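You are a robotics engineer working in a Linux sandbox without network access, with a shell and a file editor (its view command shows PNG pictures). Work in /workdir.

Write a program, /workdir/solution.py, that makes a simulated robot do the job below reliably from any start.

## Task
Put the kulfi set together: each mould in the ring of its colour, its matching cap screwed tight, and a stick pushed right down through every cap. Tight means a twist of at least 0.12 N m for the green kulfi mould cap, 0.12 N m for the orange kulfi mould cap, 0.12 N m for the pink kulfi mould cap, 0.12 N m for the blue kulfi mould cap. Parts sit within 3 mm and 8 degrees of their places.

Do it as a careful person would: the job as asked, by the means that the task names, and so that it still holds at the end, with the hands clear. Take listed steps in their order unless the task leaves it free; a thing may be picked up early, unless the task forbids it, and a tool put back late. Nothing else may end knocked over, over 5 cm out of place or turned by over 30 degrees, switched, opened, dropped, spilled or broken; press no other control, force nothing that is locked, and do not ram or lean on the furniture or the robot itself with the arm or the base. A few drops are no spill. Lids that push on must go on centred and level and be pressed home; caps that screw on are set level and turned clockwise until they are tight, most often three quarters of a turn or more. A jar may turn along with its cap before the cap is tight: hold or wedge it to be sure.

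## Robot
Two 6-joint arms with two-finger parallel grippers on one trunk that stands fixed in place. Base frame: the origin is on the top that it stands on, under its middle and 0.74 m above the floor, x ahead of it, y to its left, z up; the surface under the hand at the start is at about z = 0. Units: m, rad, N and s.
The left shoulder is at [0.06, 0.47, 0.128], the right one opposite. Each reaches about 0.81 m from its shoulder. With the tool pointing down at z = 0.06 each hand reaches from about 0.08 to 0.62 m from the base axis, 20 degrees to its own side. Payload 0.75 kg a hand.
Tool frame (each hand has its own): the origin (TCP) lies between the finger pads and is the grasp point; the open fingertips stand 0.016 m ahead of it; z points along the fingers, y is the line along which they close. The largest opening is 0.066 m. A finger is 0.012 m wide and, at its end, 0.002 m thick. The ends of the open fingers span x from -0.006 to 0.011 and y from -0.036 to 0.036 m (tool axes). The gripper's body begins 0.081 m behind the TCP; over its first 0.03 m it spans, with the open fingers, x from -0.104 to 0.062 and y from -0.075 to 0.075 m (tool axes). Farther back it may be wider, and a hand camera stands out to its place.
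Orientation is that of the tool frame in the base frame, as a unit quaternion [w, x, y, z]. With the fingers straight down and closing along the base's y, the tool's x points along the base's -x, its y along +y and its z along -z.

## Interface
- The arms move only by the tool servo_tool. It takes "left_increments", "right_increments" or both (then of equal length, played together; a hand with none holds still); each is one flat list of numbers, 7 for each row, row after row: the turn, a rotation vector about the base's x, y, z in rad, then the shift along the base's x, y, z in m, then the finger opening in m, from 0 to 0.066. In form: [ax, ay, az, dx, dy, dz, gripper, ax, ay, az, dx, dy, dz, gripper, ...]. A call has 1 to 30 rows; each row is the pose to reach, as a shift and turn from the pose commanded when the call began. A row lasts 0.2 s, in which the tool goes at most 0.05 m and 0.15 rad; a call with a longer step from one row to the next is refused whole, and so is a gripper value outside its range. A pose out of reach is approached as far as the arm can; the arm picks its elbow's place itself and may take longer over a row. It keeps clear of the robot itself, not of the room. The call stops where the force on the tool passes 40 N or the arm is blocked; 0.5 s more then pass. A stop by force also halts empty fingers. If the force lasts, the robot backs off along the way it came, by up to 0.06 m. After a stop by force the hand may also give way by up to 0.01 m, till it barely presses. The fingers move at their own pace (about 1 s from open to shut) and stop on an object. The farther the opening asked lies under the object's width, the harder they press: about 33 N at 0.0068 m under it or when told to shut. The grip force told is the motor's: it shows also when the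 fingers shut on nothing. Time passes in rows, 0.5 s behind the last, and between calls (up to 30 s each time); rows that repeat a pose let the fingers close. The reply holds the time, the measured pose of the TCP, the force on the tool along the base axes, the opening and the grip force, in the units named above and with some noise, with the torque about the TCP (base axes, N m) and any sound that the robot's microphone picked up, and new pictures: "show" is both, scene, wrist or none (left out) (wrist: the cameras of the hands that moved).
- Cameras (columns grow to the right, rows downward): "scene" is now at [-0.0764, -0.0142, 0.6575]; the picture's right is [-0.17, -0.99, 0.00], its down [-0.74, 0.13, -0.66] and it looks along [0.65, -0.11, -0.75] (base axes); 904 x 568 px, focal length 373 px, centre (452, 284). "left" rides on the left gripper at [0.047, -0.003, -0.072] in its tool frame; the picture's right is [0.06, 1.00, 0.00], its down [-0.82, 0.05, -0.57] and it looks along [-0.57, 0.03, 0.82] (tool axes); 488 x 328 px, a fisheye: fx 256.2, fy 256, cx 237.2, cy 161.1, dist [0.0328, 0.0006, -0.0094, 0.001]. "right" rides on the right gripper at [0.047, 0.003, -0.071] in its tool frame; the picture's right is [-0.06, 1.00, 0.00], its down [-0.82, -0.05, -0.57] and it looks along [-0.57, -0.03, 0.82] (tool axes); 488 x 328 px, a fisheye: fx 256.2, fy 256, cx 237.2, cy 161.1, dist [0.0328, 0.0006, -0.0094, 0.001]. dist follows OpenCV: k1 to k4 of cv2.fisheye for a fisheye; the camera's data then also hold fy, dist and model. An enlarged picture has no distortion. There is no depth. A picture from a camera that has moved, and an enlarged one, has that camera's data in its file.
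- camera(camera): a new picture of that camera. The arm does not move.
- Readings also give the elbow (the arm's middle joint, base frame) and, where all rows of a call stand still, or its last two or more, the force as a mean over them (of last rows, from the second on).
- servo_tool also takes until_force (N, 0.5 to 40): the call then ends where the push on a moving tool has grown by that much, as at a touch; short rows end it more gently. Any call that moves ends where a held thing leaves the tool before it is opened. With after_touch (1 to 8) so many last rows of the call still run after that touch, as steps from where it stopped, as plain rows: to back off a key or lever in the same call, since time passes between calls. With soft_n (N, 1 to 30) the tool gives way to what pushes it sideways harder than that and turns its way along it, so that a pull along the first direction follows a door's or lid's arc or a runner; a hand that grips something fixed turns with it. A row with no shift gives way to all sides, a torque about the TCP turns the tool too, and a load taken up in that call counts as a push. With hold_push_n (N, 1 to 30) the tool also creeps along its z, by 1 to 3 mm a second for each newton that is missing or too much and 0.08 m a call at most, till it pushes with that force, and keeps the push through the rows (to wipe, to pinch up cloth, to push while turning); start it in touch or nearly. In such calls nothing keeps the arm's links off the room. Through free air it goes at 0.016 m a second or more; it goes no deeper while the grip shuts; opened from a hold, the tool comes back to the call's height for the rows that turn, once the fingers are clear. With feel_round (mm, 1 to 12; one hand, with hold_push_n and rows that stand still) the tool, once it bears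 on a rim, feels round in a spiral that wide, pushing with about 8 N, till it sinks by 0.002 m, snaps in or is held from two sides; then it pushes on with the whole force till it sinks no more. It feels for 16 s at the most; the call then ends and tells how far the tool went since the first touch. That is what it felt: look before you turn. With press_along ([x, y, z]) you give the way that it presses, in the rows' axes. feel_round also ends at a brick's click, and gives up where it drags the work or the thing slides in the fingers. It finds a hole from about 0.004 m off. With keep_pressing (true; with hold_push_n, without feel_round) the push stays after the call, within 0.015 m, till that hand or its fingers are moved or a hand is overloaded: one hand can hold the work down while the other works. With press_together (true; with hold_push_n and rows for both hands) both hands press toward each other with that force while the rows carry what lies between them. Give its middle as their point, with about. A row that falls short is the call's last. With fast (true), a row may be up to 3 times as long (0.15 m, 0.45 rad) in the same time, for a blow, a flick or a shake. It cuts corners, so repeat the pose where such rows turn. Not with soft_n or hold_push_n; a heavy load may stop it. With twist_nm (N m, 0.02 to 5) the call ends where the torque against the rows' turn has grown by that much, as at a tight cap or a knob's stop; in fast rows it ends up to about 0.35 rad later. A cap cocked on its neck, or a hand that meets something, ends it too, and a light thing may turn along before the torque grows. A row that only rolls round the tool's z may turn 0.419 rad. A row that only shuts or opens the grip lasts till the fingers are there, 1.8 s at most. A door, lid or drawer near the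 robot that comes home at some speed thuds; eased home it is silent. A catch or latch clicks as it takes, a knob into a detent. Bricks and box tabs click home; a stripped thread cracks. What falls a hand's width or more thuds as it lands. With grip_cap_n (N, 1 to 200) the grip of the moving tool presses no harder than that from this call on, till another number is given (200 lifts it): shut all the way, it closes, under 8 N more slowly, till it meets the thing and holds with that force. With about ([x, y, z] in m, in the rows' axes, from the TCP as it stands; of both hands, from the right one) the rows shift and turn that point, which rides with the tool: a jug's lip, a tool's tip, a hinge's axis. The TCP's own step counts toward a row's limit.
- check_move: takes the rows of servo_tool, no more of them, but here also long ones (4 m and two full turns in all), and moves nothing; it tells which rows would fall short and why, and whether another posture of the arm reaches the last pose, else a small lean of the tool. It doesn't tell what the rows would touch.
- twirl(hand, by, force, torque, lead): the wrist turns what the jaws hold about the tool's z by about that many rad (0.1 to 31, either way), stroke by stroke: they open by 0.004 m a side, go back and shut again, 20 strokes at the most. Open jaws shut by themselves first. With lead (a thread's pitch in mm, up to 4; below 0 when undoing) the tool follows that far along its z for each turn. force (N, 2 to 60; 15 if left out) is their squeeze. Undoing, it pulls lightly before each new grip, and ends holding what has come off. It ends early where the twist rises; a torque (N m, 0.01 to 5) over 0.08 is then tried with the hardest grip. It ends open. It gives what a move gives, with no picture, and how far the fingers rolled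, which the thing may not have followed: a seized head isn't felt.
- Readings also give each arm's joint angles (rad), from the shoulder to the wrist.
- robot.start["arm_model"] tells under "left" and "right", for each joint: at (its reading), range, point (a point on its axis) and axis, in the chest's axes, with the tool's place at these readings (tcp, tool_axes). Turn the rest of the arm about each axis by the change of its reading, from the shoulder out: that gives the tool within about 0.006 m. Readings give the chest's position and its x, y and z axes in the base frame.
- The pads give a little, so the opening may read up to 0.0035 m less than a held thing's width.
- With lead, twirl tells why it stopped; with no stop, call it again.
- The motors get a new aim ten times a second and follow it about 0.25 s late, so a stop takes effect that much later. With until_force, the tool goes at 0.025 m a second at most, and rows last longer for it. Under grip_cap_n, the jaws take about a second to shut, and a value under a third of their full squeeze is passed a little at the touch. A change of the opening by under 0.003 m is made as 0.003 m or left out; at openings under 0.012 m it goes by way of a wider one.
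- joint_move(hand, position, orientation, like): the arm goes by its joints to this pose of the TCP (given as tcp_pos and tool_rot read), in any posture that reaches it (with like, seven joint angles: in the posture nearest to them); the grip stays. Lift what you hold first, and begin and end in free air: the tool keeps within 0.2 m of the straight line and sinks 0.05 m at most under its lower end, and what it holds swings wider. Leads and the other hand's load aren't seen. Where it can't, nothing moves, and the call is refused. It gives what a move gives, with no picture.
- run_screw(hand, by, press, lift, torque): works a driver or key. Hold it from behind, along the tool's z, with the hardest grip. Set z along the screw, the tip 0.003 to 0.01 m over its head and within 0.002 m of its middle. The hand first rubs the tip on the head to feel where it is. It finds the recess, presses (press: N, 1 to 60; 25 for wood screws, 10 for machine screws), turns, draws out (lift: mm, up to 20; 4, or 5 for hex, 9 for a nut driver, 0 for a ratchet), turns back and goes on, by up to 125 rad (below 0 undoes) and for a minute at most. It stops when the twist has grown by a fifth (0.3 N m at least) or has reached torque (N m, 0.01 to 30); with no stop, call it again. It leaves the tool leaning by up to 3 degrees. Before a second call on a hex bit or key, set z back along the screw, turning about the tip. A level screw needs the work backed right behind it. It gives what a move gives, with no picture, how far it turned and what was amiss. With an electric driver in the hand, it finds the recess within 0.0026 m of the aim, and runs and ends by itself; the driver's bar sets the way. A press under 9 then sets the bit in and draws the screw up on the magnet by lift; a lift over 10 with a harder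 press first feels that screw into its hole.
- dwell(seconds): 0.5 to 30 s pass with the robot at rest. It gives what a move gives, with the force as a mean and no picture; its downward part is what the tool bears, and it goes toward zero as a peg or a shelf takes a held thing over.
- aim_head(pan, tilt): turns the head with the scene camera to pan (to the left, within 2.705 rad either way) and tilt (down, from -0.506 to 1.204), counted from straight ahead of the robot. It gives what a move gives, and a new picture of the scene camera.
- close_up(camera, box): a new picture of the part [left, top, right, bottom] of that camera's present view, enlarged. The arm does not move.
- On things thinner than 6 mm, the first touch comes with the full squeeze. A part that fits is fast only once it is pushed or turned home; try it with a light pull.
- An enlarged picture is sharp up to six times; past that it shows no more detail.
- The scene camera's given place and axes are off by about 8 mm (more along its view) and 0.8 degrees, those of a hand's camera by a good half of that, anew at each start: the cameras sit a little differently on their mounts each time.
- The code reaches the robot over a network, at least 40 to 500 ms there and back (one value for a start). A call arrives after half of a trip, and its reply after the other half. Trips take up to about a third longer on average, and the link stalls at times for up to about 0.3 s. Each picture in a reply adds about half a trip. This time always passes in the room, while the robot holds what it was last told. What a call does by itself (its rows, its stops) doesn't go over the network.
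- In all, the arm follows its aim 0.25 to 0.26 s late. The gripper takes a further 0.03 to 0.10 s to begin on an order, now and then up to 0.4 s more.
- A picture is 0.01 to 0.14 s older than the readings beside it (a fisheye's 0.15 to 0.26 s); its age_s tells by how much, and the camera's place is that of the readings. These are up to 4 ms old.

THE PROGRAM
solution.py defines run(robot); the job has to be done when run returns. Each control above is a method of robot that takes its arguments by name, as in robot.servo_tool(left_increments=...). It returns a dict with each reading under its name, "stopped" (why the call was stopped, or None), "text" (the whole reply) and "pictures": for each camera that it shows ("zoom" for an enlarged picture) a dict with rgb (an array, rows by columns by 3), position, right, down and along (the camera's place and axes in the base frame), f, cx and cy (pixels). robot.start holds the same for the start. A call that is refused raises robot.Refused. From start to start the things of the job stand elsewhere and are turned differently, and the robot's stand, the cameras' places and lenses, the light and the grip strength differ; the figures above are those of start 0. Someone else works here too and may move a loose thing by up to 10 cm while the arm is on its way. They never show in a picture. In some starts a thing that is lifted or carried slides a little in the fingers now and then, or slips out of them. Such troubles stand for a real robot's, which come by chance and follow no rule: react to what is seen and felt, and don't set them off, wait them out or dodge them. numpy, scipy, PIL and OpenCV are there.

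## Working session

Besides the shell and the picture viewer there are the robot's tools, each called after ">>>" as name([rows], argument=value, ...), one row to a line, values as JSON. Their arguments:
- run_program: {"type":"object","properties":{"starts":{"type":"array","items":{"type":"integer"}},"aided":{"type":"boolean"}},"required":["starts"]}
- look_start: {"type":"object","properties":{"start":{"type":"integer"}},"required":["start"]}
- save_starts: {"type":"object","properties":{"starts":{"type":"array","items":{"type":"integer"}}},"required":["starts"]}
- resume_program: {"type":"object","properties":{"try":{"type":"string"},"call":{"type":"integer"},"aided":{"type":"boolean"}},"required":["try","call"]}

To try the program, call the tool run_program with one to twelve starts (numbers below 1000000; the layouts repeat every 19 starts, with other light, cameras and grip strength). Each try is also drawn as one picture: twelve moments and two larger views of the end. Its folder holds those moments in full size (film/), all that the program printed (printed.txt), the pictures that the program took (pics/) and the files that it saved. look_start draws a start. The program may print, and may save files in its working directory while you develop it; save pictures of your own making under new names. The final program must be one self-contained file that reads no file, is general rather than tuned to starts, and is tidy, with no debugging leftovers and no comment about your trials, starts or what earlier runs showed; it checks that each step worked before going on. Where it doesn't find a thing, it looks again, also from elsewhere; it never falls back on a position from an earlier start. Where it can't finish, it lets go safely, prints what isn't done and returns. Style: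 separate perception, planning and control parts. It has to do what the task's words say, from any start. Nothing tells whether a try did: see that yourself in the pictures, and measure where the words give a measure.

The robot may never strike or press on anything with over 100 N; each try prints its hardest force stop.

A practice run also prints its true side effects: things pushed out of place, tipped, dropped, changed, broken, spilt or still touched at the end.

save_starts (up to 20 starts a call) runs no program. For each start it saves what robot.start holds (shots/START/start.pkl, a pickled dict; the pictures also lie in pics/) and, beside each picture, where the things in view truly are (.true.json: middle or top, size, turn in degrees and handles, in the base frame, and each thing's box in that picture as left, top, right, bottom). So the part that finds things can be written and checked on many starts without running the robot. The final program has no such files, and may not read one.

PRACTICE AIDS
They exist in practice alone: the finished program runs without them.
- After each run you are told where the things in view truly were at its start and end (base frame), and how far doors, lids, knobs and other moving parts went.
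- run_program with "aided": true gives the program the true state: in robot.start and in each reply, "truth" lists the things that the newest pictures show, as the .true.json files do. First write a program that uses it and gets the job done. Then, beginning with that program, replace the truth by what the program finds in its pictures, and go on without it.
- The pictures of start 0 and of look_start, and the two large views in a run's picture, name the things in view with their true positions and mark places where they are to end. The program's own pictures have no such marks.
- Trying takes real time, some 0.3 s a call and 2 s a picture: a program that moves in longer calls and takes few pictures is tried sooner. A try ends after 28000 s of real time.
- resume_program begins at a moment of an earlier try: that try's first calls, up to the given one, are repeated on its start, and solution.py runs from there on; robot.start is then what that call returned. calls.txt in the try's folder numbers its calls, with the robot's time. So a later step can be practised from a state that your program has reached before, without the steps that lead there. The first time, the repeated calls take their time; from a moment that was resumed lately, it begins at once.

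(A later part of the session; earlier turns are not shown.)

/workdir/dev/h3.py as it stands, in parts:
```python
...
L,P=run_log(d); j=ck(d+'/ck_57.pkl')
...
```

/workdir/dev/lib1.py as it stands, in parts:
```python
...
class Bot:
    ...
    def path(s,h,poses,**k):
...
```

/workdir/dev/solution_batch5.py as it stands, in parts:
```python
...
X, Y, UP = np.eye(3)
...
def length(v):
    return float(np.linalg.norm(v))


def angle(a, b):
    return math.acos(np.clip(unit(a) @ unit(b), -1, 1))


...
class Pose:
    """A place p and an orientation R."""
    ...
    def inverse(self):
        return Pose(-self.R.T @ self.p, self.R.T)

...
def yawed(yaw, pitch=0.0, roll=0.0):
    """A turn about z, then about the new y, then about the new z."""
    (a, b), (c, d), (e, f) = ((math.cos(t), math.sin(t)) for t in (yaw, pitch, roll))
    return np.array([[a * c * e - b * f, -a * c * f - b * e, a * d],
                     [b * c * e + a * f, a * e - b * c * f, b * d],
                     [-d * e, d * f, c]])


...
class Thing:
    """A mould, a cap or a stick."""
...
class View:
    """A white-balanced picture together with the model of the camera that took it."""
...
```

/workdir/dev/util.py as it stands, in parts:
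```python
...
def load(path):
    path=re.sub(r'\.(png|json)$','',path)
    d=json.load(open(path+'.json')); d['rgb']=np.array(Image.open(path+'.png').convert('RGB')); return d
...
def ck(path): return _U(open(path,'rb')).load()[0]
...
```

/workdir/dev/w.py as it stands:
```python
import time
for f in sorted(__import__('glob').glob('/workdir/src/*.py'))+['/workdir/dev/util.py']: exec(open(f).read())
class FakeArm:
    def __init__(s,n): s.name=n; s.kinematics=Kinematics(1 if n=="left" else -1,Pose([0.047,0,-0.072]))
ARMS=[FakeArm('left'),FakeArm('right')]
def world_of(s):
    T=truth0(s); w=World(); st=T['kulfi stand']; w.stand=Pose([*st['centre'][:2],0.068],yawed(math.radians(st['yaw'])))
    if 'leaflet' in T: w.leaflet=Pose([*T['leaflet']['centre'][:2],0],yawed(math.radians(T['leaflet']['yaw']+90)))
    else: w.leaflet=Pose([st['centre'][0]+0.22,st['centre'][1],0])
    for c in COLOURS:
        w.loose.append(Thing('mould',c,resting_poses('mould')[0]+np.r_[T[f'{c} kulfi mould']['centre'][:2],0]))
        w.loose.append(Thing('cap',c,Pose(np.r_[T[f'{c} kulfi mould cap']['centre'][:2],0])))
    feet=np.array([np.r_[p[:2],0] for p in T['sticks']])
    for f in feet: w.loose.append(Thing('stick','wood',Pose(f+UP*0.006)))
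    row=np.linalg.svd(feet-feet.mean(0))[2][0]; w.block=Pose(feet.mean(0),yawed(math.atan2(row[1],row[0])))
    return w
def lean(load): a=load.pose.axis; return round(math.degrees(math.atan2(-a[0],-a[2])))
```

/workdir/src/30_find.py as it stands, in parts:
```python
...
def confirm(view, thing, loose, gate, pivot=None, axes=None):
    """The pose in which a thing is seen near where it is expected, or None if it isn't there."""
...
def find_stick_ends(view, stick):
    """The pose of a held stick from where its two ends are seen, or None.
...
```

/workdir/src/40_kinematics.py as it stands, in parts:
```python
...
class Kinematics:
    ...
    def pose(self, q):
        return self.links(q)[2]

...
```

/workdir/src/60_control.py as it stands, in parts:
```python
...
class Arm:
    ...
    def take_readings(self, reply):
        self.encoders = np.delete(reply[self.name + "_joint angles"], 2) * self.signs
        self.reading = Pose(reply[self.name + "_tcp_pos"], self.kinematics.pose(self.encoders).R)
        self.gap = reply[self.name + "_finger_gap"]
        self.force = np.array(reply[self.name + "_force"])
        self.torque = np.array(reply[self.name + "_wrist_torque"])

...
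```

```bash
cd /workdir; cmp solution.py dev/solution_batch5.py && echo "solution.py = batch5"; cat dev/n1.py; cat dev/util.py | head -80; ls runs | tail -20
```

```text
solution.py = batch5
exec(open('/workdir/dev/w.py').read())
def recal(d,verbose=False):
    """calibration of a clean run, rebuilt from its pictures"""
    fs=sorted(glob.glob(d+'/pics/*.png'),key=lambda f:int(os.path.basename(f).split('_')[0]))
    name=lambda f:os.path.basename(f)[:-4].split('_')[1]
    casts={name(f):colour_cast(load(f)) for f in fs[:3]}
    rest=fs[3:]; z=[i for i,f in enumerate(rest) if name(f)=='zoom']
    sc=load(rest[0]); stand=find_stand(View(sc,stated_pose(sc),casts['scene']))
    def sight(cam,v,q=None):
        rough=Fit(v,stand_parts(),stand,spread(0.015,0.008,0.03,0.1),0.03); fit=Fit(v,stand_parts(),rough.pose,spread(0.02,0.02,0.1,0.1),0.005)
        if verbose: print(cam,round(fit.support,2),stand.step_to(fit.pose).round(3),q if q is None else q.round(2))
        return [Sighting(cam,v,fit,q)] if fit.support>0.4 else []
    p=load(rest[z[0]]); S=sight('scene',View(p,stated_pose(p),casts['scene'])); scene=stated_pose(p); hands={}
    st=pickle.load(open('/workdir/shots/0/start.pkl','rb'))
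    for n in ('left','right'):
        m=st['arm_model'][n]; mount=Pose(np.add(m['tcp'],st['chest position']),squared_up(m['tool_axes'])).inverse()@stated_pose(st['pictures'][n]); k=Kinematics(1 if n=="left" else -1,Pose([0.047,0,-0.072])); views=[]
        for f in rest[z[0]+1:z[1]]:
            if name(f)==n:
                p=load(f); views.append(View(p,stated_pose(p),casts[n])); S+=sight(n,views[-1],k.joints(views[-1].pose@mount.inverse()))
        tips=find_fingertips(views); k.mount=mount; hands[n]=k,mount,views[0].rays(tips)@views[0].pose.R
        if verbose: print('tips',tips.round(1).tolist())
    stand,sm,found=calibrate(S,stand,scene,{n:(h[0],h[2]) for n,h in hands.items()})
    return stand,sm,found,hands,casts
def hand(d,n,cal):
    stand,sm,found,hands,casts=cal; f=glob.glob(f'{d}/pics/{n:03d}_*.png')[0]; cam=f.split('_')[-1][:-4]; p=load(f)
    if cam=='zoom': cam='scene' if p['position'][0]<0 else None
    if cam=='scene': return View(p,stated_pose(p)@sm,casts[cam]),None
    k,mount,_=hands[cam]; tool=k.pose(k.joints(stated_pose(p)@mount.inverse())+found[cam][0])
    return View(p,tool@found[cam][1],casts[cam]),tool
if __name__=='__main__':
    for d in sys.argv[1:]:
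        stand,sm,found,hands,casts=recal(d,len(sys.argv)==2)
        print(d[-3:],stand.p.round(4),*[(n,found[n][0].round(3),hands[n][1].step_to(found[n][1]).round(3)) for n in found],sep='\n   ')
import json, pickle, glob, os, sys, re
from PIL import Image
np.set_printoptions(suppress=True,linewidth=200,precision=4)
def load(path):
    path=re.sub(r'\.(png|json)$','',path)
    d=json.load(open(path+'.json')); d['rgb']=np.array(Image.open(path+'.png').convert('RGB')); return d
def q2R(q): return Rotation.from_quat([q[1],q[2],q[3],q[0]]).as_matrix()
def truth0(s):
    T={}
    for c in ('scene','left','right'):
        for t in json.load(open(f'/workdir/shots/{s%19}/pics/000_{c}.true.json'))['things']:
            if t['name']=='kulfi stick': T.setdefault('sticks',set()).add(tuple(t['centre']))
            else: T[t['name']]=t
    return T
def overlay(view,items,edges=(),zoom=1):
    im=np.ascontiguousarray(np.clip(view.rgb*255,0,255).astype(np.uint8))
    im=cv2.resize(im,None,fx=zoom,fy=zoom,interpolation=cv2.INTER_CUBIC)
    for solid,pose in items:
        m=np.zeros(im.shape[:2],np.uint8)
        for piece in solid:
            px=(np.clip(view.project(pose@rim_points([piece],60)),-2000,3000)+0.5)*zoom-0.5
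            cv2.fillConvexPoly(m,cv2.convexHull(np.int32(px*8)),1,shift=3)
        cv2.drawContours(im,cv2.findContours(m,cv2.RETR_LIST,cv2.CHAIN_APPROX_NONE)[0],-1,(255,255,0),1)
    for c in edges:
        px=np.int32((view.project(view.pose.p+view.edges(c)[0])+0.5)*zoom); px=px[(px>=0).all(1)&(px<im.shape[1::-1]).all(1)]
        im[px[:,1],px[:,0]]=(0,255,255)
    return im
def sheet(ims,cols,out='/workdir/v/a.png',scale=1):
    h=max(i.shape[0] for i in ims); w=max(i.shape[1] for i in ims); rows=-(-len(ims)//cols)
    W=np.zeros((h*rows,w*cols,3),np.uint8)
    for k,i in enumerate(ims): W[k//cols*h:k//cols*h+i.shape[0],k%cols*w:k%cols*w+i.shape[1]]=i
    if scale!=1: W=cv2.resize(W,None,fx=scale,fy=scale,interpolation=cv2.INTER_AREA)
    Image.fromarray(W).save(out)
def run_log(d):
    """LOG and a map from call number to picture path"""
    L=pickle.load(open(d+'/log.pkl','rb'))
    files=sorted((f for f in glob.glob(d+'/pics/*.png') if not os.path.basename(f).startswith('000_')),key=lambda f:int(os.path.basename(f).split('_')[0]))
    idx=[i+1 for i,e in enumerate(L) if e and e[3]]
    assert len(files)==len(idx),(len(files),len(idx))
    return L,dict(zip(idx,files))
class _U(pickle.Unpickler):
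    def persistent_load(self,n): return None if n=='ROBOT' else globals()[n]
def ck(path): return _U(open(path,'rb')).load()[0]
def view_of(j,path):
    p=load(path); cam=os.path.basename(path).split('_')[1][:-4]
    if cam=='zoom':
        cam='scene' if p['rgb'].shape[1]>600 or p['position'][0]<0.0 else min(('left','right'),key=lambda n:abs(p['position'][1]-(0.1 if n=='left' else -0.1)))
    return p,cam
034_start147
034_start150
034_start157
034_start159
034_start162
034_start164
035_start173
035_start175
035_start176
035_start177
035_start179
035_start180
035_start182
035_start183
035_start184
035_start185
035_start188
035_start189
036_start175
037_start175
```

```bash
cd /workdir; cat dev/hook.py; cat dev/w.py | head -30; cat runs/037_start175/printed.txt | cut -c1-260 | head -70; ls runs/037_start175 runs/037_start175/pics | head -80
```

```text
# ---- dev instrumentation (not part of the final program) ----
import pickle, time
np.set_printoptions(suppress=True,linewidth=220,precision=4)
LOG=[]; TRUTH={}
_call=Rig.call
def _logged(self,name,**k):
    r=_call(self,name,**k)
    self.time=r.get('time_s',getattr(self,'time',0))
    LOG.append((name,k,{a:b for a,b in r.items() if a!='pictures'},list(r.get('pictures',{})),{n:a.aim.copy() for n,a in self.arms.items()}))
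    for t in r.get('truth') or []:
        if t['name']!='kulfi stick': TRUTH[t['name']]=t
    if r.get('truth'): TRUTH['sticks']=[t for t in r['truth'] if t['name']=='kulfi stick']
    extra=[l for l in r['text'].split('\n') if not l.startswith(('time_s','left_','right_','chest','head pan','left joints','right joints')) and 'times; it has' not in l and not l.startswith('stops so far')]
    if extra and extra!=['taken'] and name!='check_move': print('   #',len(LOG),name,extra)
    return r
Rig.call=_logged
def mm(v): return (np.asarray(v)*1e3).round(1)
def deg(v): return np.degrees(v).round(1)
def say(*a): print(f'#{len(LOG)}',*a)
def tname(t): return f'{t.colour} kulfi mould'+(' cap' if t.kind=='cap' else '')
def tmid(t): return t.pose@(UP*{"mould":0.051,"cap":0.0102,"stick":0.0725}[t.kind])
def terr(t):
    if t.kind=='stick': T=min(TRUTH.get('sticks',[]),key=lambda s:length(s['centre']-tmid(t)),default=None)
    else: T=TRUTH.get(tname(t))
    return T and (mm(tmid(t)-T['centre']).tolist(),'tilt',float(deg(angle(t.pose.axis,UP*np.sign(t.pose.axis[2])))),T['tilt'])
def save(): pickle.dump(LOG,open('log.pkl','wb'))

# checkpoints for resume_program
class _P(pickle.Pickler):
    def persistent_id(self,o):
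        if isinstance(o,type) and globals().get(o.__name__) is o: return o.__name__
        if o is ROBOT[0]: return 'ROBOT'
class _U(pickle.Unpickler):
    def persistent_load(self,n): return ROBOT[0] if n=='ROBOT' else globals()[n]
ROBOT=[None]
def checkpoint(j,name):
    ROBOT[0]=j.rig.robot; j.rig.reply=None; j.ncalls=len(LOG)
    _P(open(f'ck_{name}.pkl','wb')).dump((j,TRUTH)); say('checkpoint',name)
def restore(robot,path):
    ROBOT[0]=robot; j,T=_U(open(path,'rb')).load(); TRUTH.update(T); LOG.extend([None]*j.ncalls)
    for a in j.arms: a.__dict__.setdefault('friction',{1:a.FRICTION.copy(),-1:a.FRICTION.copy()})
    return j
def lead_est(a):
    K=a.kinematics; q=K.joints(a.reading); P=K.pose(q)
    J=np.stack([P.step_to(K.pose(q+1e-5*d))/1e-5 for d in np.eye(6)],1)
    return a.SAG-J.T@np.r_[a.force,a.torque]/a.STIFFNESS
def lead(a): return a.aim-a.kinematics.joints(a.reading)
def _wrap(cls,name,after):
    f=getattr(cls,name)
    def g(self,*a,**k):
        r=f(self,*a,**k); after(self,r,*a); return r
    setattr(cls,name,g)
def lean_of(load): a=load.pose.axis; return round(math.degrees(math.atan2(-a[0],-a[2])),1),round(math.degrees(a[1]),1)
def padpt(load): return mm(load.pose@(UP*usual_spot(load.kind,0 if held_from_top(load) else 2).height))
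_confirm=confirm
def confirm(v,thing,loose,gate,pivot=None,axes=None):
    r=_confirm(v,thing,loose,gate,pivot,axes)
    first,sup=refit(v,thing,loose,gate,pivot,axes); seen=thing.at(r) if r else first
    say('  see',thing,('OK' if length(first.middle-seen.middle)<1e-9 else 'OK2') if r else 'NO','moved',mm(seen.middle-thing.middle),'turn',deg(angle(seen.pose.axis,thing.pose.axis)),'sup1 %.2f share %.2f'%(sup,filling(v,seen)),'err',terr(seen) if TRUTH else '')
    return r
_wrap(Job,'check_load',lambda j,r,a,*x:say('  in hand',a.name,a.load,'pad',padpt(a.load),'lean',lean_of(a.load),'gap',a.gap))
_wrap(Job,'grasp',lambda j,r,a,*x:say('grasped',a.name,a.load,'pad',padpt(a.load),'lean',lean_of(a.load),'gap',a.gap,'q',a.joints.round(2),'lead',mm(lead(a)),'est',mm(lead_est(a))))
_wrap(Job,'release',lambda j,r,a:say('released',a.name))
LAST=[np.zeros(3)]
def confirm_ring(view, stand, colour):
    guess = stand @ Pose(ring_offset(colour))
    fit = Fit(view, stand_parts(ring_offset(colour)), guess, spread(0.01, 0.002, 1e-4, 0.01), 0.008)
    paint = fit.pose @ rim_points([(0.0286, 0, 0.0286, 0)], 24)
    shown, covered = (np.nansum(sample(view, image, paint)) for image in (view.mask(colour), hidden(view, colour) * 1))
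    r=fit.pose.p - guess.p; ok=fit.support > 0.045 and shown > 0.8 * (view.shows(paint).sum() - covered)
    say('  ring',colour,'OK' if ok else 'NO','shift',mm(r),'sup %.3f'%fit.support,shown,view.shows(paint).sum(),covered)
    if ok: LAST[0]=r
    return r if ok else None
def find_opening(view, guess, radius, within=0.009):
    steps = np.arange(-within, within, 0.0002)
    middles, circle = guess + level_grid(steps, steps), rim_points([(1, 0, 1, 0)])[:24]
    brightness, scores = view.rgb.mean(2), []
    for size in radius + np.array([-0.0004, 0, 0.0004]):
        rim, hollow = (sample(view, brightness, middles + circle * (size + way * 0.0007), 1) for way in (1, -1))
        scores.append(np.nansum(np.tanh(2 * (rim - hollow) / (rim + hollow + 0.02)), axis=1) / len(circle))
    scores = np.max(scores, 0); r=middles[scores.argmax(), 0]
    say('  opening' if view.pose.p[2]<0.55 else '  headopening',radius,'score %.2f'%scores.max(),mm(r),mm(r-guess))
    return r if scores.max() > 0.22 else None
_fm=find_stack
def find_stack(view,c,*a):
    r=_fm(view,c,*a); say('  stack',c,r and {k:mm(v).tolist() for k,v in r.items()}); return r
def _smo(j,r,a,c):
    T=[TRUTH.get(c+' kulfi mould'+x) for x in (' cap','')]
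    say('  mouth miss',mm(a.carried.pose.p-r),'true',all(T) and (mm(np.subtract(T[0]['centre'],T[1]['centre'])),T[0]['tilt'],T[1]['tilt']))
_wrap(Job,'centre_cap',_smo)
def st(a): return f"z {a.pose.p[2]*1e3:.1f} xy {mm(a.pose.p[:2])} q6 {a.joints[5]:.2f} F {a.force} T {a.torque} gap {a.gap}"
def _pre(cls,name,before):
    f=getattr(cls,name)
    def g(self,*a,**k):
        before(self,*a,**k); return f(self,*a,**k)
    setattr(cls,name,g)
_wrap(Arm,'trim',lambda a,r,*x:say('  trim',mm(r)))
_wrap(Arm,'press',lambda a,r,f:f and say('  press',f,st(a)))
_wrap(Arm,'sink',lambda a,r,f:say('  sink',mm(f),st(a),'tip',mm(a.carried.pose.p) if a.load else ''))
_wrap(Job,'twist_cap',lambda j,r,a,c,*x,**k:say('twisted',c,x,r,st(a)))
_wrap(Job,'thread_stick',lambda j,r,a,*x:say('threaded',mm(r),'tip',mm(a.carried.pose.p),st(a)))
_pre(Job,'release',lambda j,a:say('releasing',a.load,mm(a.carried.pose.p),'tilt',deg(angle(a.carried.pose.axis,UP)),st(a)))
import traceback
T0=time.time(); LIMIT=8400
class Abort(BaseException): pass
BAD=[]; MAXBAD=6
def _guard(name):
    f=getattr(Job,name)
    def g(j,*a):
        if name.startswith('fit_'):
            say('==== DO',name,*a,'t',j.rig.time,'real',round(time.time()-T0)); save()
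        if name=='survey':
            if time.time()>DEADLINE or len(BAD)>=MAXBAD: raise Abort
            checkpoint(j,str(len(LOG)))
        try: return f(j,*a)
        except Setback as e: BAD.append(1); say('(setback in)',name,traceback.extract_tb(e.__traceback__)[-1].name,[x.name for x in traceback.extract_tb(e.__traceback__) if x.name!='g']); raise
        except Exception:
            print('CRASH',traceback.format_exc()); BAD.extend([1]*3); raise Setback('crash')
    setattr(Job,name,g)
for _n in ('fit_mould','fit_cap','fit_stick','survey','withdraw','bring_within_reach'): _guard(_n)
def _sp(j,r,*x):
    w=j.world; say('parts',[t.colour[0]+t.kind[0]+('L' if t.lying else ('^' if t.pose.axis[2]>0 else 'v'))+'%d,%d'%tuple(mm(t.middle[:2])) for t in w.loose],'done',len(w.done),'fitted',len(w.fitted),'leaflet',w.leaflet and mm(w.leaflet.p),TRUTH.get('leaflet',{}).get('centre'),'block',w.block and mm(w.block.p))
_wrap(Job,'search_parts',_sp)
_wrap(Job,'track_stand',lambda j,r:say('  stand',mm(j.world.stand.p),deg(math.atan2(j.world.stand.R[1,0],j.world.stand.R[0,0]))))
_wrap(Job,'calibrate',lambda j,r:say('calibrated',*[(a.name,deg(a.offsets),mm(a.kinematics.mount.p)) for a in j.arms],mm(j.rig.scene_mount.p)))
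_pre(Job,'drag_stand',lambda j,c,p:say('DRAG',c,mm(p)))
_pre(Job,'hand_over',lambda j,*x:say('handover'))
_pre(Job,'put_down',lambda j,a,r:say('put_down',mm(r.p)))
_pre(Job,'let_go',lambda j,a:say('LET GO',a.load))
_pre(Job,'withdraw',lambda j:say('withdraw'))
_run=run
def run(robot):
    try: _run(robot)
    except Abort: print('ABORTED')
    finally:
        save()
        print('\n'*2+(' '*99+'\n')*25)
import time
for f in sorted(__import__('glob').glob('/workdir/src/*.py'))+['/workdir/dev/util.py']: exec(open(f).read())
class FakeArm:
    def __init__(s,n): s.name=n; s.kinematics=Kinematics(1 if n=="left" else -1,Pose([0.047,0,-0.072]))
ARMS=[FakeArm('left'),FakeArm('right')]
def world_of(s):
    T=truth0(s); w=World(); st=T['kulfi stand']; w.stand=Pose([*st['centre'][:2],0.068],yawed(math.radians(st['yaw'])))
    if 'leaflet' in T: w.leaflet=Pose([*T['leaflet']['centre'][:2],0],yawed(math.radians(T['leaflet']['yaw']+90)))
    else: w.leaflet=Pose([st['centre'][0]+0.22,st['centre'][1],0])
    for c in COLOURS:
        w.loose.append(Thing('mould',c,resting_poses('mould')[0]+np.r_[T[f'{c} kulfi mould']['centre'][:2],0]))
        w.loose.append(Thing('cap',c,Pose(np.r_[T[f'{c} kulfi mould cap']['centre'][:2],0])))
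    feet=np.array([np.r_[p[:2],0] for p in T['sticks']])
    for f in feet: w.loose.append(Thing('stick','wood',Pose(f+UP*0.006)))
    row=np.linalg.svd(feet-feet.mean(0))[2][0]; w.block=Pose(feet.mean(0),yawed(math.atan2(row[1],row[0])))
    return w
def lean(load): a=load.pose.axis; return round(math.degrees(math.atan2(-a[0],-a[2])))
#2 checkpoint 2
#4   stand [395.2 -71.1  68. ] -73.8
#4   stack green {'mould': [0.0, 0.0, 0.0], 'cap': [0.0, 0.0, 0.0], 'stick': [0.0, 0.0, 0.5]}
#4   headopening 0.0203 score 0.05 [377.8 -37.3 112. ] [-6.2 -4.6  0. ]
#4   headopening 0.005 score 0.49 [383.8 -31.7 121.5] [-0.2  1.   0. ]
#4   stack orange {'mould': [0.0, 0.0, 0.0], 'cap': [-0.2, 1.0, 0.0]}
#4   headopening 0.0203 score 0.04 [ 399.2 -111.9  112. ] [-7.2 -2.4  0. ]
#4   headopening 0.005 score 0.44 [ 406.4 -107.7  121.5] [0.  1.8 0. ]
#4   stack pink {'mould': [0.0, 0.0, 0.0], 'cap': [0.0, 1.8, 0.0]}
#4   headopening 0.0203 score 0.08 [ 419.7 -187.5  112. ] [-9.  -1.2  0. ]
#4   headopening 0.005 score 0.44 [ 429.5 -184.9  121.5] [0.8 1.4 0. ]
#4   stack blue {'mould': [0.0, 0.0, 0.0], 'cap': [0.8, 1.4, 0.0]}
#5 parts ['ws^216,-84', 'ws^207,-51', 'ws^196,-14'] done 5 fitted 9 leaflet [660.  16.   0.] None block [199.8 -30.7   0. ]
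#5 checkpoint 5
#6   stand [395.2 -71.   68. ] -73.8
#6   stack green {'mould': [0.0, 0.0, 0.0], 'cap': [0.0, 0.0, 0.0], 'stick': [0.0, 0.0, 0.5]}
#6   headopening 0.0203 score 0.05 [377.4 -37.4 112. ] [-6.6 -4.8  0. ]
#6   headopening 0.005 score 0.47 [383.8 -31.6 121.5] [-0.2  1.   0. ]
#6   stack orange {'mould': [0.0, 0.0, 0.0], 'cap': [-0.2, 1.0, 0.0]}
#6   headopening 0.0203 score 0.04 [ 398.8 -111.2  112. ] [-7.6 -1.8  0. ]
#6   headopening 0.005 score 0.43 [ 406.4 -107.6  121.5] [0.  1.8 0. ]
#6   stack pink {'mould': [0.0, 0.0, 0.0], 'cap': [0.0, 1.8, 0.0]}
#6   headopening 0.0203 score 0.08 [ 420.3 -187.7  112. ] [-8.4 -1.4  0. ]
#6   headopening 0.005 score 0.44 [ 429.5 -184.9  121.5] [0.8 1.4 0. ]
#6   stack blue {'mould': [0.0, 0.0, 0.0], 'cap': [0.8, 1.4, 0.0]}
#7 parts ['ws^196,-14', 'ws^215,-84', 'ws^195,-50'] done 9 fitted 9 leaflet [660.  16.   0.] None block [200.1 -30.6   0. ]
#7 ==== DO fit_stick orange t 1306.0 real 2312
#12   see stick OK moved [0.4 5.  1.4] turn 0.8 sup1 0.09 share 0.98 err ([3.3, -4.8, 0.9], 'tilt', 2.6, 2)
#15   see stick OK moved [-0.2  6.8  0.5] turn 0.2 sup1 0.10 share 0.96 err ([3.1, -5.0, 1.4], 'tilt', 2.7, 2)
#17 grasped right stick pad [ 3.5 -0.1  8.5] lean (16.9, -0.1) gap 0.0046 q [ 1.12  0.08  1.79  0.16  1.05 -0.48] lead [  3.6  -9.7   1.5   1.4 -10.7  -1.9] est [  7.8  -8.3 -10.3  13.5  -5.6  -6.1]
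#20   see stick OK moved [ 0.3 13.6 -3.2] turn 6.1 sup1 0.07 share 0.95 err ([2.9, 7.9, -2.5], 'tilt', 4.6, 2)
#20   in hand right stick pad [-3.4 -0.4 13.7] lean (10.8, -0.5) gap 0.0046
#24   see stick OK moved [-0.3 -1.1 -2.6] turn 4.4 sup1 0.12 share 0.99 err ([7.3, 4.5, -6.6], 'tilt', 4.0, 3)
#24   in hand right stick pad [-5.8 -0.3 17. ] lean (15.2, -0.1) gap 0.0046
#24   ends [-0.9 -1.4  0.2] [368.2 -37.5 132.3] ([6.9, 3.8, -6.5], 'tilt', 4.7, 3)
#24   opening 0.005 score 0.46 [384.8 -30.8 121.5] [0.8 1.8 0. ]
#24   aimed hole [384.8 -30.8 121.5] true [0.381, -0.03, 0.111] load [ 28.5  -0.1 137.1] (15.8, -0.1)
#27   see stick OK moved [-0.9 -1.7  2.3] turn 1.3 sup1 0.10 share 0.97 err ([6.1, 2.4, -4.2], 'tilt', 0.5, 1)
#27   in hand right stick pad [-3.2 -0.4 13.9] lean (14.5, -0.1) gap 0.0046
#27   ends [-0.3 -0.4  0.1] [369.9 -27.3 131.4] ([6.0, 2.2, -4.1], 'tilt', 0.4, 1)
#27   opening 0.005 score 0.47 [384.8 -30.8 121.5] [0.8 1.8 0. ]
#27   aimed hole [384.8 -30.8 121.5] true [0.381, -0.03, 0.111] load [ 28.6  -0.2 134.7] (14.7, -0.1)
#33   trim 0.5
#34   sink 16.8 z 245.0 xy [384.4 -32.5] q6 -0.07 F [1.3 1.3 3.3] T [-0.07  0.02  0.02] gap 0.0046 tip [385.7 -30.6 107.3]
#34 threaded [384.8 -30.8 121.5] tip [385.7 -30.6 107.3] z 245.0 xy [384.4 -32.5] q6 -0.07 F [1.3 1.3 3.3] T [-0.07  0.02  0.02] gap 0.0046
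#36   peek ([5.8, 1.1, -3.3], 'tilt', 1.9, 1) [([0.36, 0.047, 0.087], 0), ([0.193, -0.014, 0.079], 2), ([0.203, -0.049, 0.079], 2), ([0.381, -0.03, 0.182], 1)]
#37   pushed [ -0.1   1.1 -37.2] z 221.9 xy [381.7 -34.5] q6 -0.07 F [5.8 7.7 3.6] T [-0.08  0.04 -0.12] gap 0.0046
#39   peek ([6.1, 2.6, -3.5], 'tilt', 0.4, 1) [([0.36, 0.047, 0.087], 0), ([0.193, -0.014, 0.079], 2), ([0.203, -0.049, 0.079], 2), ([0.379, -0.032, 0.16], 1)]
#39 checkpoint peek39
#40   pushed [ -0.3   2.1 -69.2] z 189.9 xy [380.8 -34.2] q6 -0.08 F [5.2 7.  1.7] T [-0.06  0.05 -0.04] gap 0.0046
#41   pushed [  -0.8    1.4 -101.2] z 157.8 xy [379.9 -35.4] q6 -0.08 F [5.  6.9 1. ] T [-0.04  0.07 -0.05] gap 0.0046
#42   sink 15.3 z 147.4 xy [380.9 -34.8] q6 -0.08 F [-4.1 -5.2  4.7] T [-0.02 -0.06 -0.01] gap 0.0046 tip [383.7 -31.1   9.8]
#43 releasing stick [383.9 -30.9   9.8] tilt 0.8 z 147.4 xy [381.  -34.6] q6 -0.08 F [-2.8 -2.1  0.3] T [ 0.06 -0.11 -0.01] gap 0.0046
#45 released right
#45 checkpoint 45
#48   stand [395.2 -71.1  68. ] -73.8
#48   stack green {'mould': [0.0, 0.0, 0.0], 'cap': [0.0, 0.0, 0.0], 'stick': [0.0, 0.0, 0.5]}
#48   stack orange {'mould': [0.0, 0.0, 0.0], 'cap': [0.0, 0.0, 0.0], 'stick': [0.0, 0.0, 0.0]}
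#48   headopening 0.0203 score 0.03 [ 399.2 -111.7  112. ] [-7.2 -2.2  0. ]
#48   headopening 0.005 score 0.43 [ 406.4 -107.7  121.5] [0.  1.8 0. ]
#48   stack pink {'mould': [0.0, 0.0, 0.0], 'cap': [0.0, 1.8, 0.0]}
#48   headopening 0.0203 score 0.08 [ 420.3 -187.7  112. ] [-8.4 -1.4  0. ]
#48   headopening 0.005 score 0.43 [ 429.5 -184.9  121.5] [0.8 1.4 0. ]
#48   stack blue {'mould': [0.0, 0.0, 0.0], 'cap': [0.8, 1.4, 0.0]}
#49 parts ['ws^196,-15', 'ws^206,-52'] done 10 fitted 10 leaflet [660.  16.   0.] [0.648, 0.018, 0.133] block [200.4 -31.1   0. ]
#49 ==== DO fit_stick pink t 1382.8 real 2458
#53   see stick OK moved [2.1 6.5 1.1] turn 1.0 sup1 0.04 share 1.00 err ([3.4, -3.1, 0.6], 'tilt', 2.7, 2)
#56   see stick OK moved [0.7 6.5 0.3] turn 1.0 sup1 0.07 share 0.99 err ([1.9, -3.2, 0.9], 'tilt', 3.2, 2)
#59 grasped right stick pad [1.7 0.3 8.6] lean (-0.2, 0.3) gap 0.0046 q [ 1.21  0.36  1.38  0.04  1.46 -0.04] lead [ -2.3  -9.1   1.2   0.6 -10.4   4.3] est [ -5.8  -7.8 -11.6  -9.3 -12.    4.1]
#62   see stick OK moved [ 3.   9.6 -5.9] turn 4.2 sup1 0.09 share 0.99 err ([4.9, 4.4, -5.4], 'tilt', 2.8, 2)
runs/037_start175:
calls.txt
ck_121.pkl
ck_2.pkl
ck_45.pkl
ck_5.pkl
ck_84.pkl
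ck_peek115.pkl
ck_peek39.pkl
ck_peek78.pkl
film
film.png
log.pkl
pics
printed.txt
solution.py

runs/037_start175/pics:
673_scene.json
673_scene.png
674_zoom.json
674_zoom.png
675_scene.json
675_scene.png
676_zoom.json
676_zoom.png
677_scene.json
677_scene.png
682_right.json
682_right.png
685_right.json
685_right.png
690_right.json
690_right.png
694_zoom.json
694_zoom.png
697_zoom.json
697_zoom.png
706_right.json
706_right.png
709_right.json
709_right.png
718_zoom.json
718_zoom.png
719_scene.json
719_scene.png
723_right.json
723_right.png
726_right.json
726_right.png
732_right.json
732_right.png
736_zoom.json
736_zoom.png
739_zoom.json
739_zoom.png
745_right.json
745_right.png
748_right.json
748_right.png
757_zoom.json
757_zoom.png
758_scene.json
758_scene.png
762_right.json
762_right.png
765_right.json
765_right.png
770_right.json
770_right.png
774_zoom.json
774_zoom.png
777_zoom.json
777_zoom.png
782_right.json
782_right.png
785_right.json
785_right.png
794_zoom.json
794_zoom.png
```

```bash
cd /workdir; cat > dev/o1.py <<'EOF'
exec(open('/workdir/dev/w.py').read())
d='/workdir/runs/037_start175'
j=ck(d+'/ck_5.pkl'); L=pickle.load(open(d+'/log.pkl','rb'))
files=sorted(glob.glob(d+'/pics/*.png'),key=lambda f:int(os.path.basename(f).split('_')[0]))
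idx=[i+1 for i,e in enumerate(L) if e and e[3]]
print(len(files),len(idx)); P=dict(zip(idx[::-1],files[::-1]))
arm=j.rig.arms['right']
def at(n):
    k=n
    while 'right_tcp_pos' not in L[k-1][2]: k-=1
    arm.take_readings(L[k-1][2]); v=View(load(P[n]),arm.pose@arm.kinematics.mount,j.rig.casts['right'])
    T=[t for t in L[n-1][2].get('truth',[]) if t['name']=='kulfi stick']
    return v,arm.pose,T
txt=open(d+'/printed.txt').read()
seqs=[]
for l in txt.split('\n'):
    m=re.match(r'#(\d+) grasped right stick pad \[(.*?)\] lean \((.*?),',l)
    if m: seqs.append([np.array(m[2].split(),float)/1e3,float(m[3]),[]])
    m=re.match(r'#(\d+) +in hand',l)
    if m: seqs[-1][2].append(int(m[1]))
V={n:at(n) for s in seqs for n in s[2]}
for name,loose in (('old',[0.003,0.0004,0.004,0.015,0.08,0.015]),('x1',[0.001,0.0004,0.004,0.015,0.08,0.015]),('x.4',[0.0004,0.0004,0.004,0.015,0.08,0.015]),('x.2',[0.0002,0.0004,0.004,0.015,0.08,0.015]),('xz.4',[0.0004,0.0004,0.0004,0.015,0.08,0.015]),('xz.2',[0.0002,0.0004,0.0002,0.015,0.08,0.015])):
    print(name)
    for pad,l,ns in seqs:
        ld=Thing('stick','wood',Pose(pad,yawed(0,math.pi+math.radians(l)))@Pose(-UP*0.125))
        for i,n in enumerate(ns):
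            v,tool,T=V[n]
            seen=confirm(v,ld.at(tool@ld.pose),np.array(loose),0.008,(ld.pose.inverse()@(UP*0.005))[2],tool.R)
            if seen is None: print('  NO'); continue
            if i: seen=find_stick_ends(v,ld.at(seen))
            ld=ld.at(tool.inverse()@seen); mid=seen@(UP*0.0725)
            t=min(T,key=lambda s:length(s['centre']-mid))
            print('  ',n,'pad',(ld.pose@(UP*0.125)*1e3).round(1),lean(ld),'err',((mid-t['centre'])*1e3).round(1),'tilt',round(math.degrees(angle(seen.axis,UP)),1),t['tilt'])
EOF
time python dev/o1.py
```

```text
32 32
old
   20 pad [-3.5 -0.4 13.8] 11 err [ 2.9  7.9 -2.5] tilt 4.5 2
   24 pad [-5.6 -0.3 16.9] 16 err [ 6.9  3.8 -6.5] tilt 4.7 3
   27 pad [-3.2 -0.4 13.8] 15 err [ 6.   2.2 -4.1] tilt 0.4 1
   62 pad [-4.6 -0.4 13.9] -4 err [ 4.7  3.8 -5.2] tilt 2.6 2
   66 pad [-4.1 -0.3 12.8] -3 err [ 1.3  0.3 -5. ] tilt 1.2 1
   69 pad [-3.  -0.3  8.5] -3 err [ 1.5 -0.4 -0.3] tilt 0.2 0
   100 pad [-1.5 -0.3  9.1] -1 err [ 4.4  3.1 -3.5] tilt 2.7 2
   104 pad [-1.2 -0.3  8.3] -1 err [ 4.6 -0.  -4.4] tilt 0.2 0
   107 pad [-1.  -0.3  7.9] -1 err [ 4.2 -0.1 -4.3] tilt 0.3 0
x1
   20 pad [ 2.6 -0.5  6.4] 11 err [2.6 0.3 3.2] tilt 4.9 2
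   24 pad [ 0.1 -0.4  9.5] 13 err [ 4.3 -0.2 -0.5] tilt 2.2 3
   27 pad [-0.8 -0.5 10.8] 14 err [ 4.9  0.5 -1.8] tilt 1.4 1
   62 pad [-1.9 -0.3 10.5] -4 err [ 4.2  1.5 -1.6] tilt 2.5 2
   66 pad [-3.1 -0.3 11.5] -3 err [ 1.8 -0.1 -3.6] tilt 0.9 1
   69 pad [-2.8 -0.3  8.1] -3 err [ 1.6 -0.5  0. ] tilt 0.2 0
   100 pad [ 0.  -0.3  7.1] -1 err [ 4.2  2.1 -1.6] tilt 2.7 2
   104 pad [-1.  -0.3  7.9] -1 err [ 4.5 -0.1 -4. ] tilt 0.3 0
   107 pad [-1.  -0.3  7.9] -1 err [ 4.2 -0.1 -4.3] tilt 0.3 0
x.4
   20 pad [ 2.9 -0.5  6. ] 10 err [2.6 0.  3.5] tilt 5.0 2
   24 pad [ 2.2 -0.4  7. ] 12 err [ 3.4 -1.6  1.6] tilt 1.3 3
   27 pad [ 1.2 -0.5  8.3] 13 err [ 3.9 -1.   0.1] tilt 2.3 1
   62 pad [ 0.5 -0.3  7.2] -5 err [3.9 0.  1.8] tilt 2.7 2
   66 pad [-0.2 -0.2  7.6] -4 err [ 3.4 -1.   0.5] tilt 0.3 1
   69 pad [ 0.4 -0.3  4. ] -4 err [ 3.5 -1.5  4.3] tilt 1.1 0
   100 pad [ 2.  -0.2  4.5] -2 err [3.9 0.7 1.1] tilt 2.8 2
   104 pad [ 0.8 -0.3  5.7] -1 err [ 3.5 -0.7 -1.7] tilt 0.8 0
   107 pad [ 0.1 -0.3  6.6] -1 err [ 3.7 -0.5 -2.9] tilt 0.7 0
x.2
   20 pad [ 3.  -0.5  5.9] 10 err [ 2.6 -0.   3.6] tilt 5.1 2
   24 pad [ 2.9 -0.5  6. ] 12 err [ 3.1 -2.1  2.4] tilt 1.0 3
   27 pad [ 2.6 -0.5  6.4] 12 err [ 3.2 -2.1  1.6] tilt 2.9 1
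   62 pad [ 1.1 -0.2  6.3] -5 err [ 3.8 -0.4  2.7] tilt 2.8 2
   66 pad [ 1.2 -0.3  5.7] -5 err [ 4.1 -1.5  2.5] tilt 0.5 1
   69 pad [ 2.4 -0.4  1.5] -5 err [ 4.5 -2.2  6.9] tilt 1.7 0
   100 pad [ 2.7 -0.2  3.6] -2 err [3.9 0.2 2. ] tilt 2.9 2
   104 pad [ 2.3 -0.3  3.5] -2 err [ 2.6 -1.3  0.5] tilt 1.3 0
   107 pad [ 1.9 -0.2  4.1] -2 err [ 2.6 -1.2 -0.4] tilt 1.2 0
xz.4
   20 pad [ 2.4 -0.5  8. ] 11 err [2.4 0.3 1.6] tilt 4.4 2
   24 pad [ 1.6 -0.4  7.7] 13 err [ 3.7 -1.2  1. ] tilt 1.5 3
   27 pad [ 1.2 -0.5  8.2] 13 err [ 3.9 -1.1  0.2] tilt 2.3 1
   62 pad [-0.  -0.3  8.1] -5 err [3.9 0.4 0.9] tilt 2.7 2
   66 pad [-0.6 -0.2  8. ] -4 err [ 3.1 -0.9  0.1] tilt 0.3 1
   69 pad [ 0.1 -0.3  4.4] -4 err [ 3.2 -1.4  3.9] tilt 1.0 0
   100 pad [ 1.3 -0.3  5.8] -2 err [ 4.   1.2 -0.3] tilt 2.8 2
   104 pad [ 0.6 -0.3  5.9] -1 err [ 3.6 -0.7 -2. ] tilt 0.7 0
   107 pad [ 0.4 -0.3  6.1] -1 err [ 3.5 -0.6 -2.5] tilt 0.7 0
xz.2
   20 pad [ 3.  -0.5  8.6] 10 err [2.5 0.8 1. ] tilt 5.1 2
   24 pad [ 2.7 -0.4  6.4] 12 err [ 3.2 -2.   2. ] tilt 1.1 3
   27 pad [ 2.6 -0.5  6.5] 12 err [ 3.3 -2.1  1.5] tilt 2.9 1
   62 pad [ 0.9 -0.2  8.4] -5 err [ 3.7 -0.2  0.7] tilt 2.9 2
   66 pad [-0.8 -0.2  8.3] -4 err [ 3.1 -0.9 -0.2] tilt 0.3 1
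   69 pad [-0.1 -0.2  4.7] -4 err [ 3.1 -1.3  3.6] tilt 1.0 0
   100 pad [ 2.9 -0.3  6.5] 5 err [ 2.2 -6.6 -0.6] tilt 6.5 2
   104 pad [ 2.  -0.3  4. ] -2 err [ 2.7 -1.2  0. ] tilt 1.2 0
   107 pad [ 2.  -0.2  4.1] -2 err [ 2.6 -1.2 -0.4] tilt 1.3 0
real	0m3.550s
user	0m3.299s
sys	0m0.209s
```

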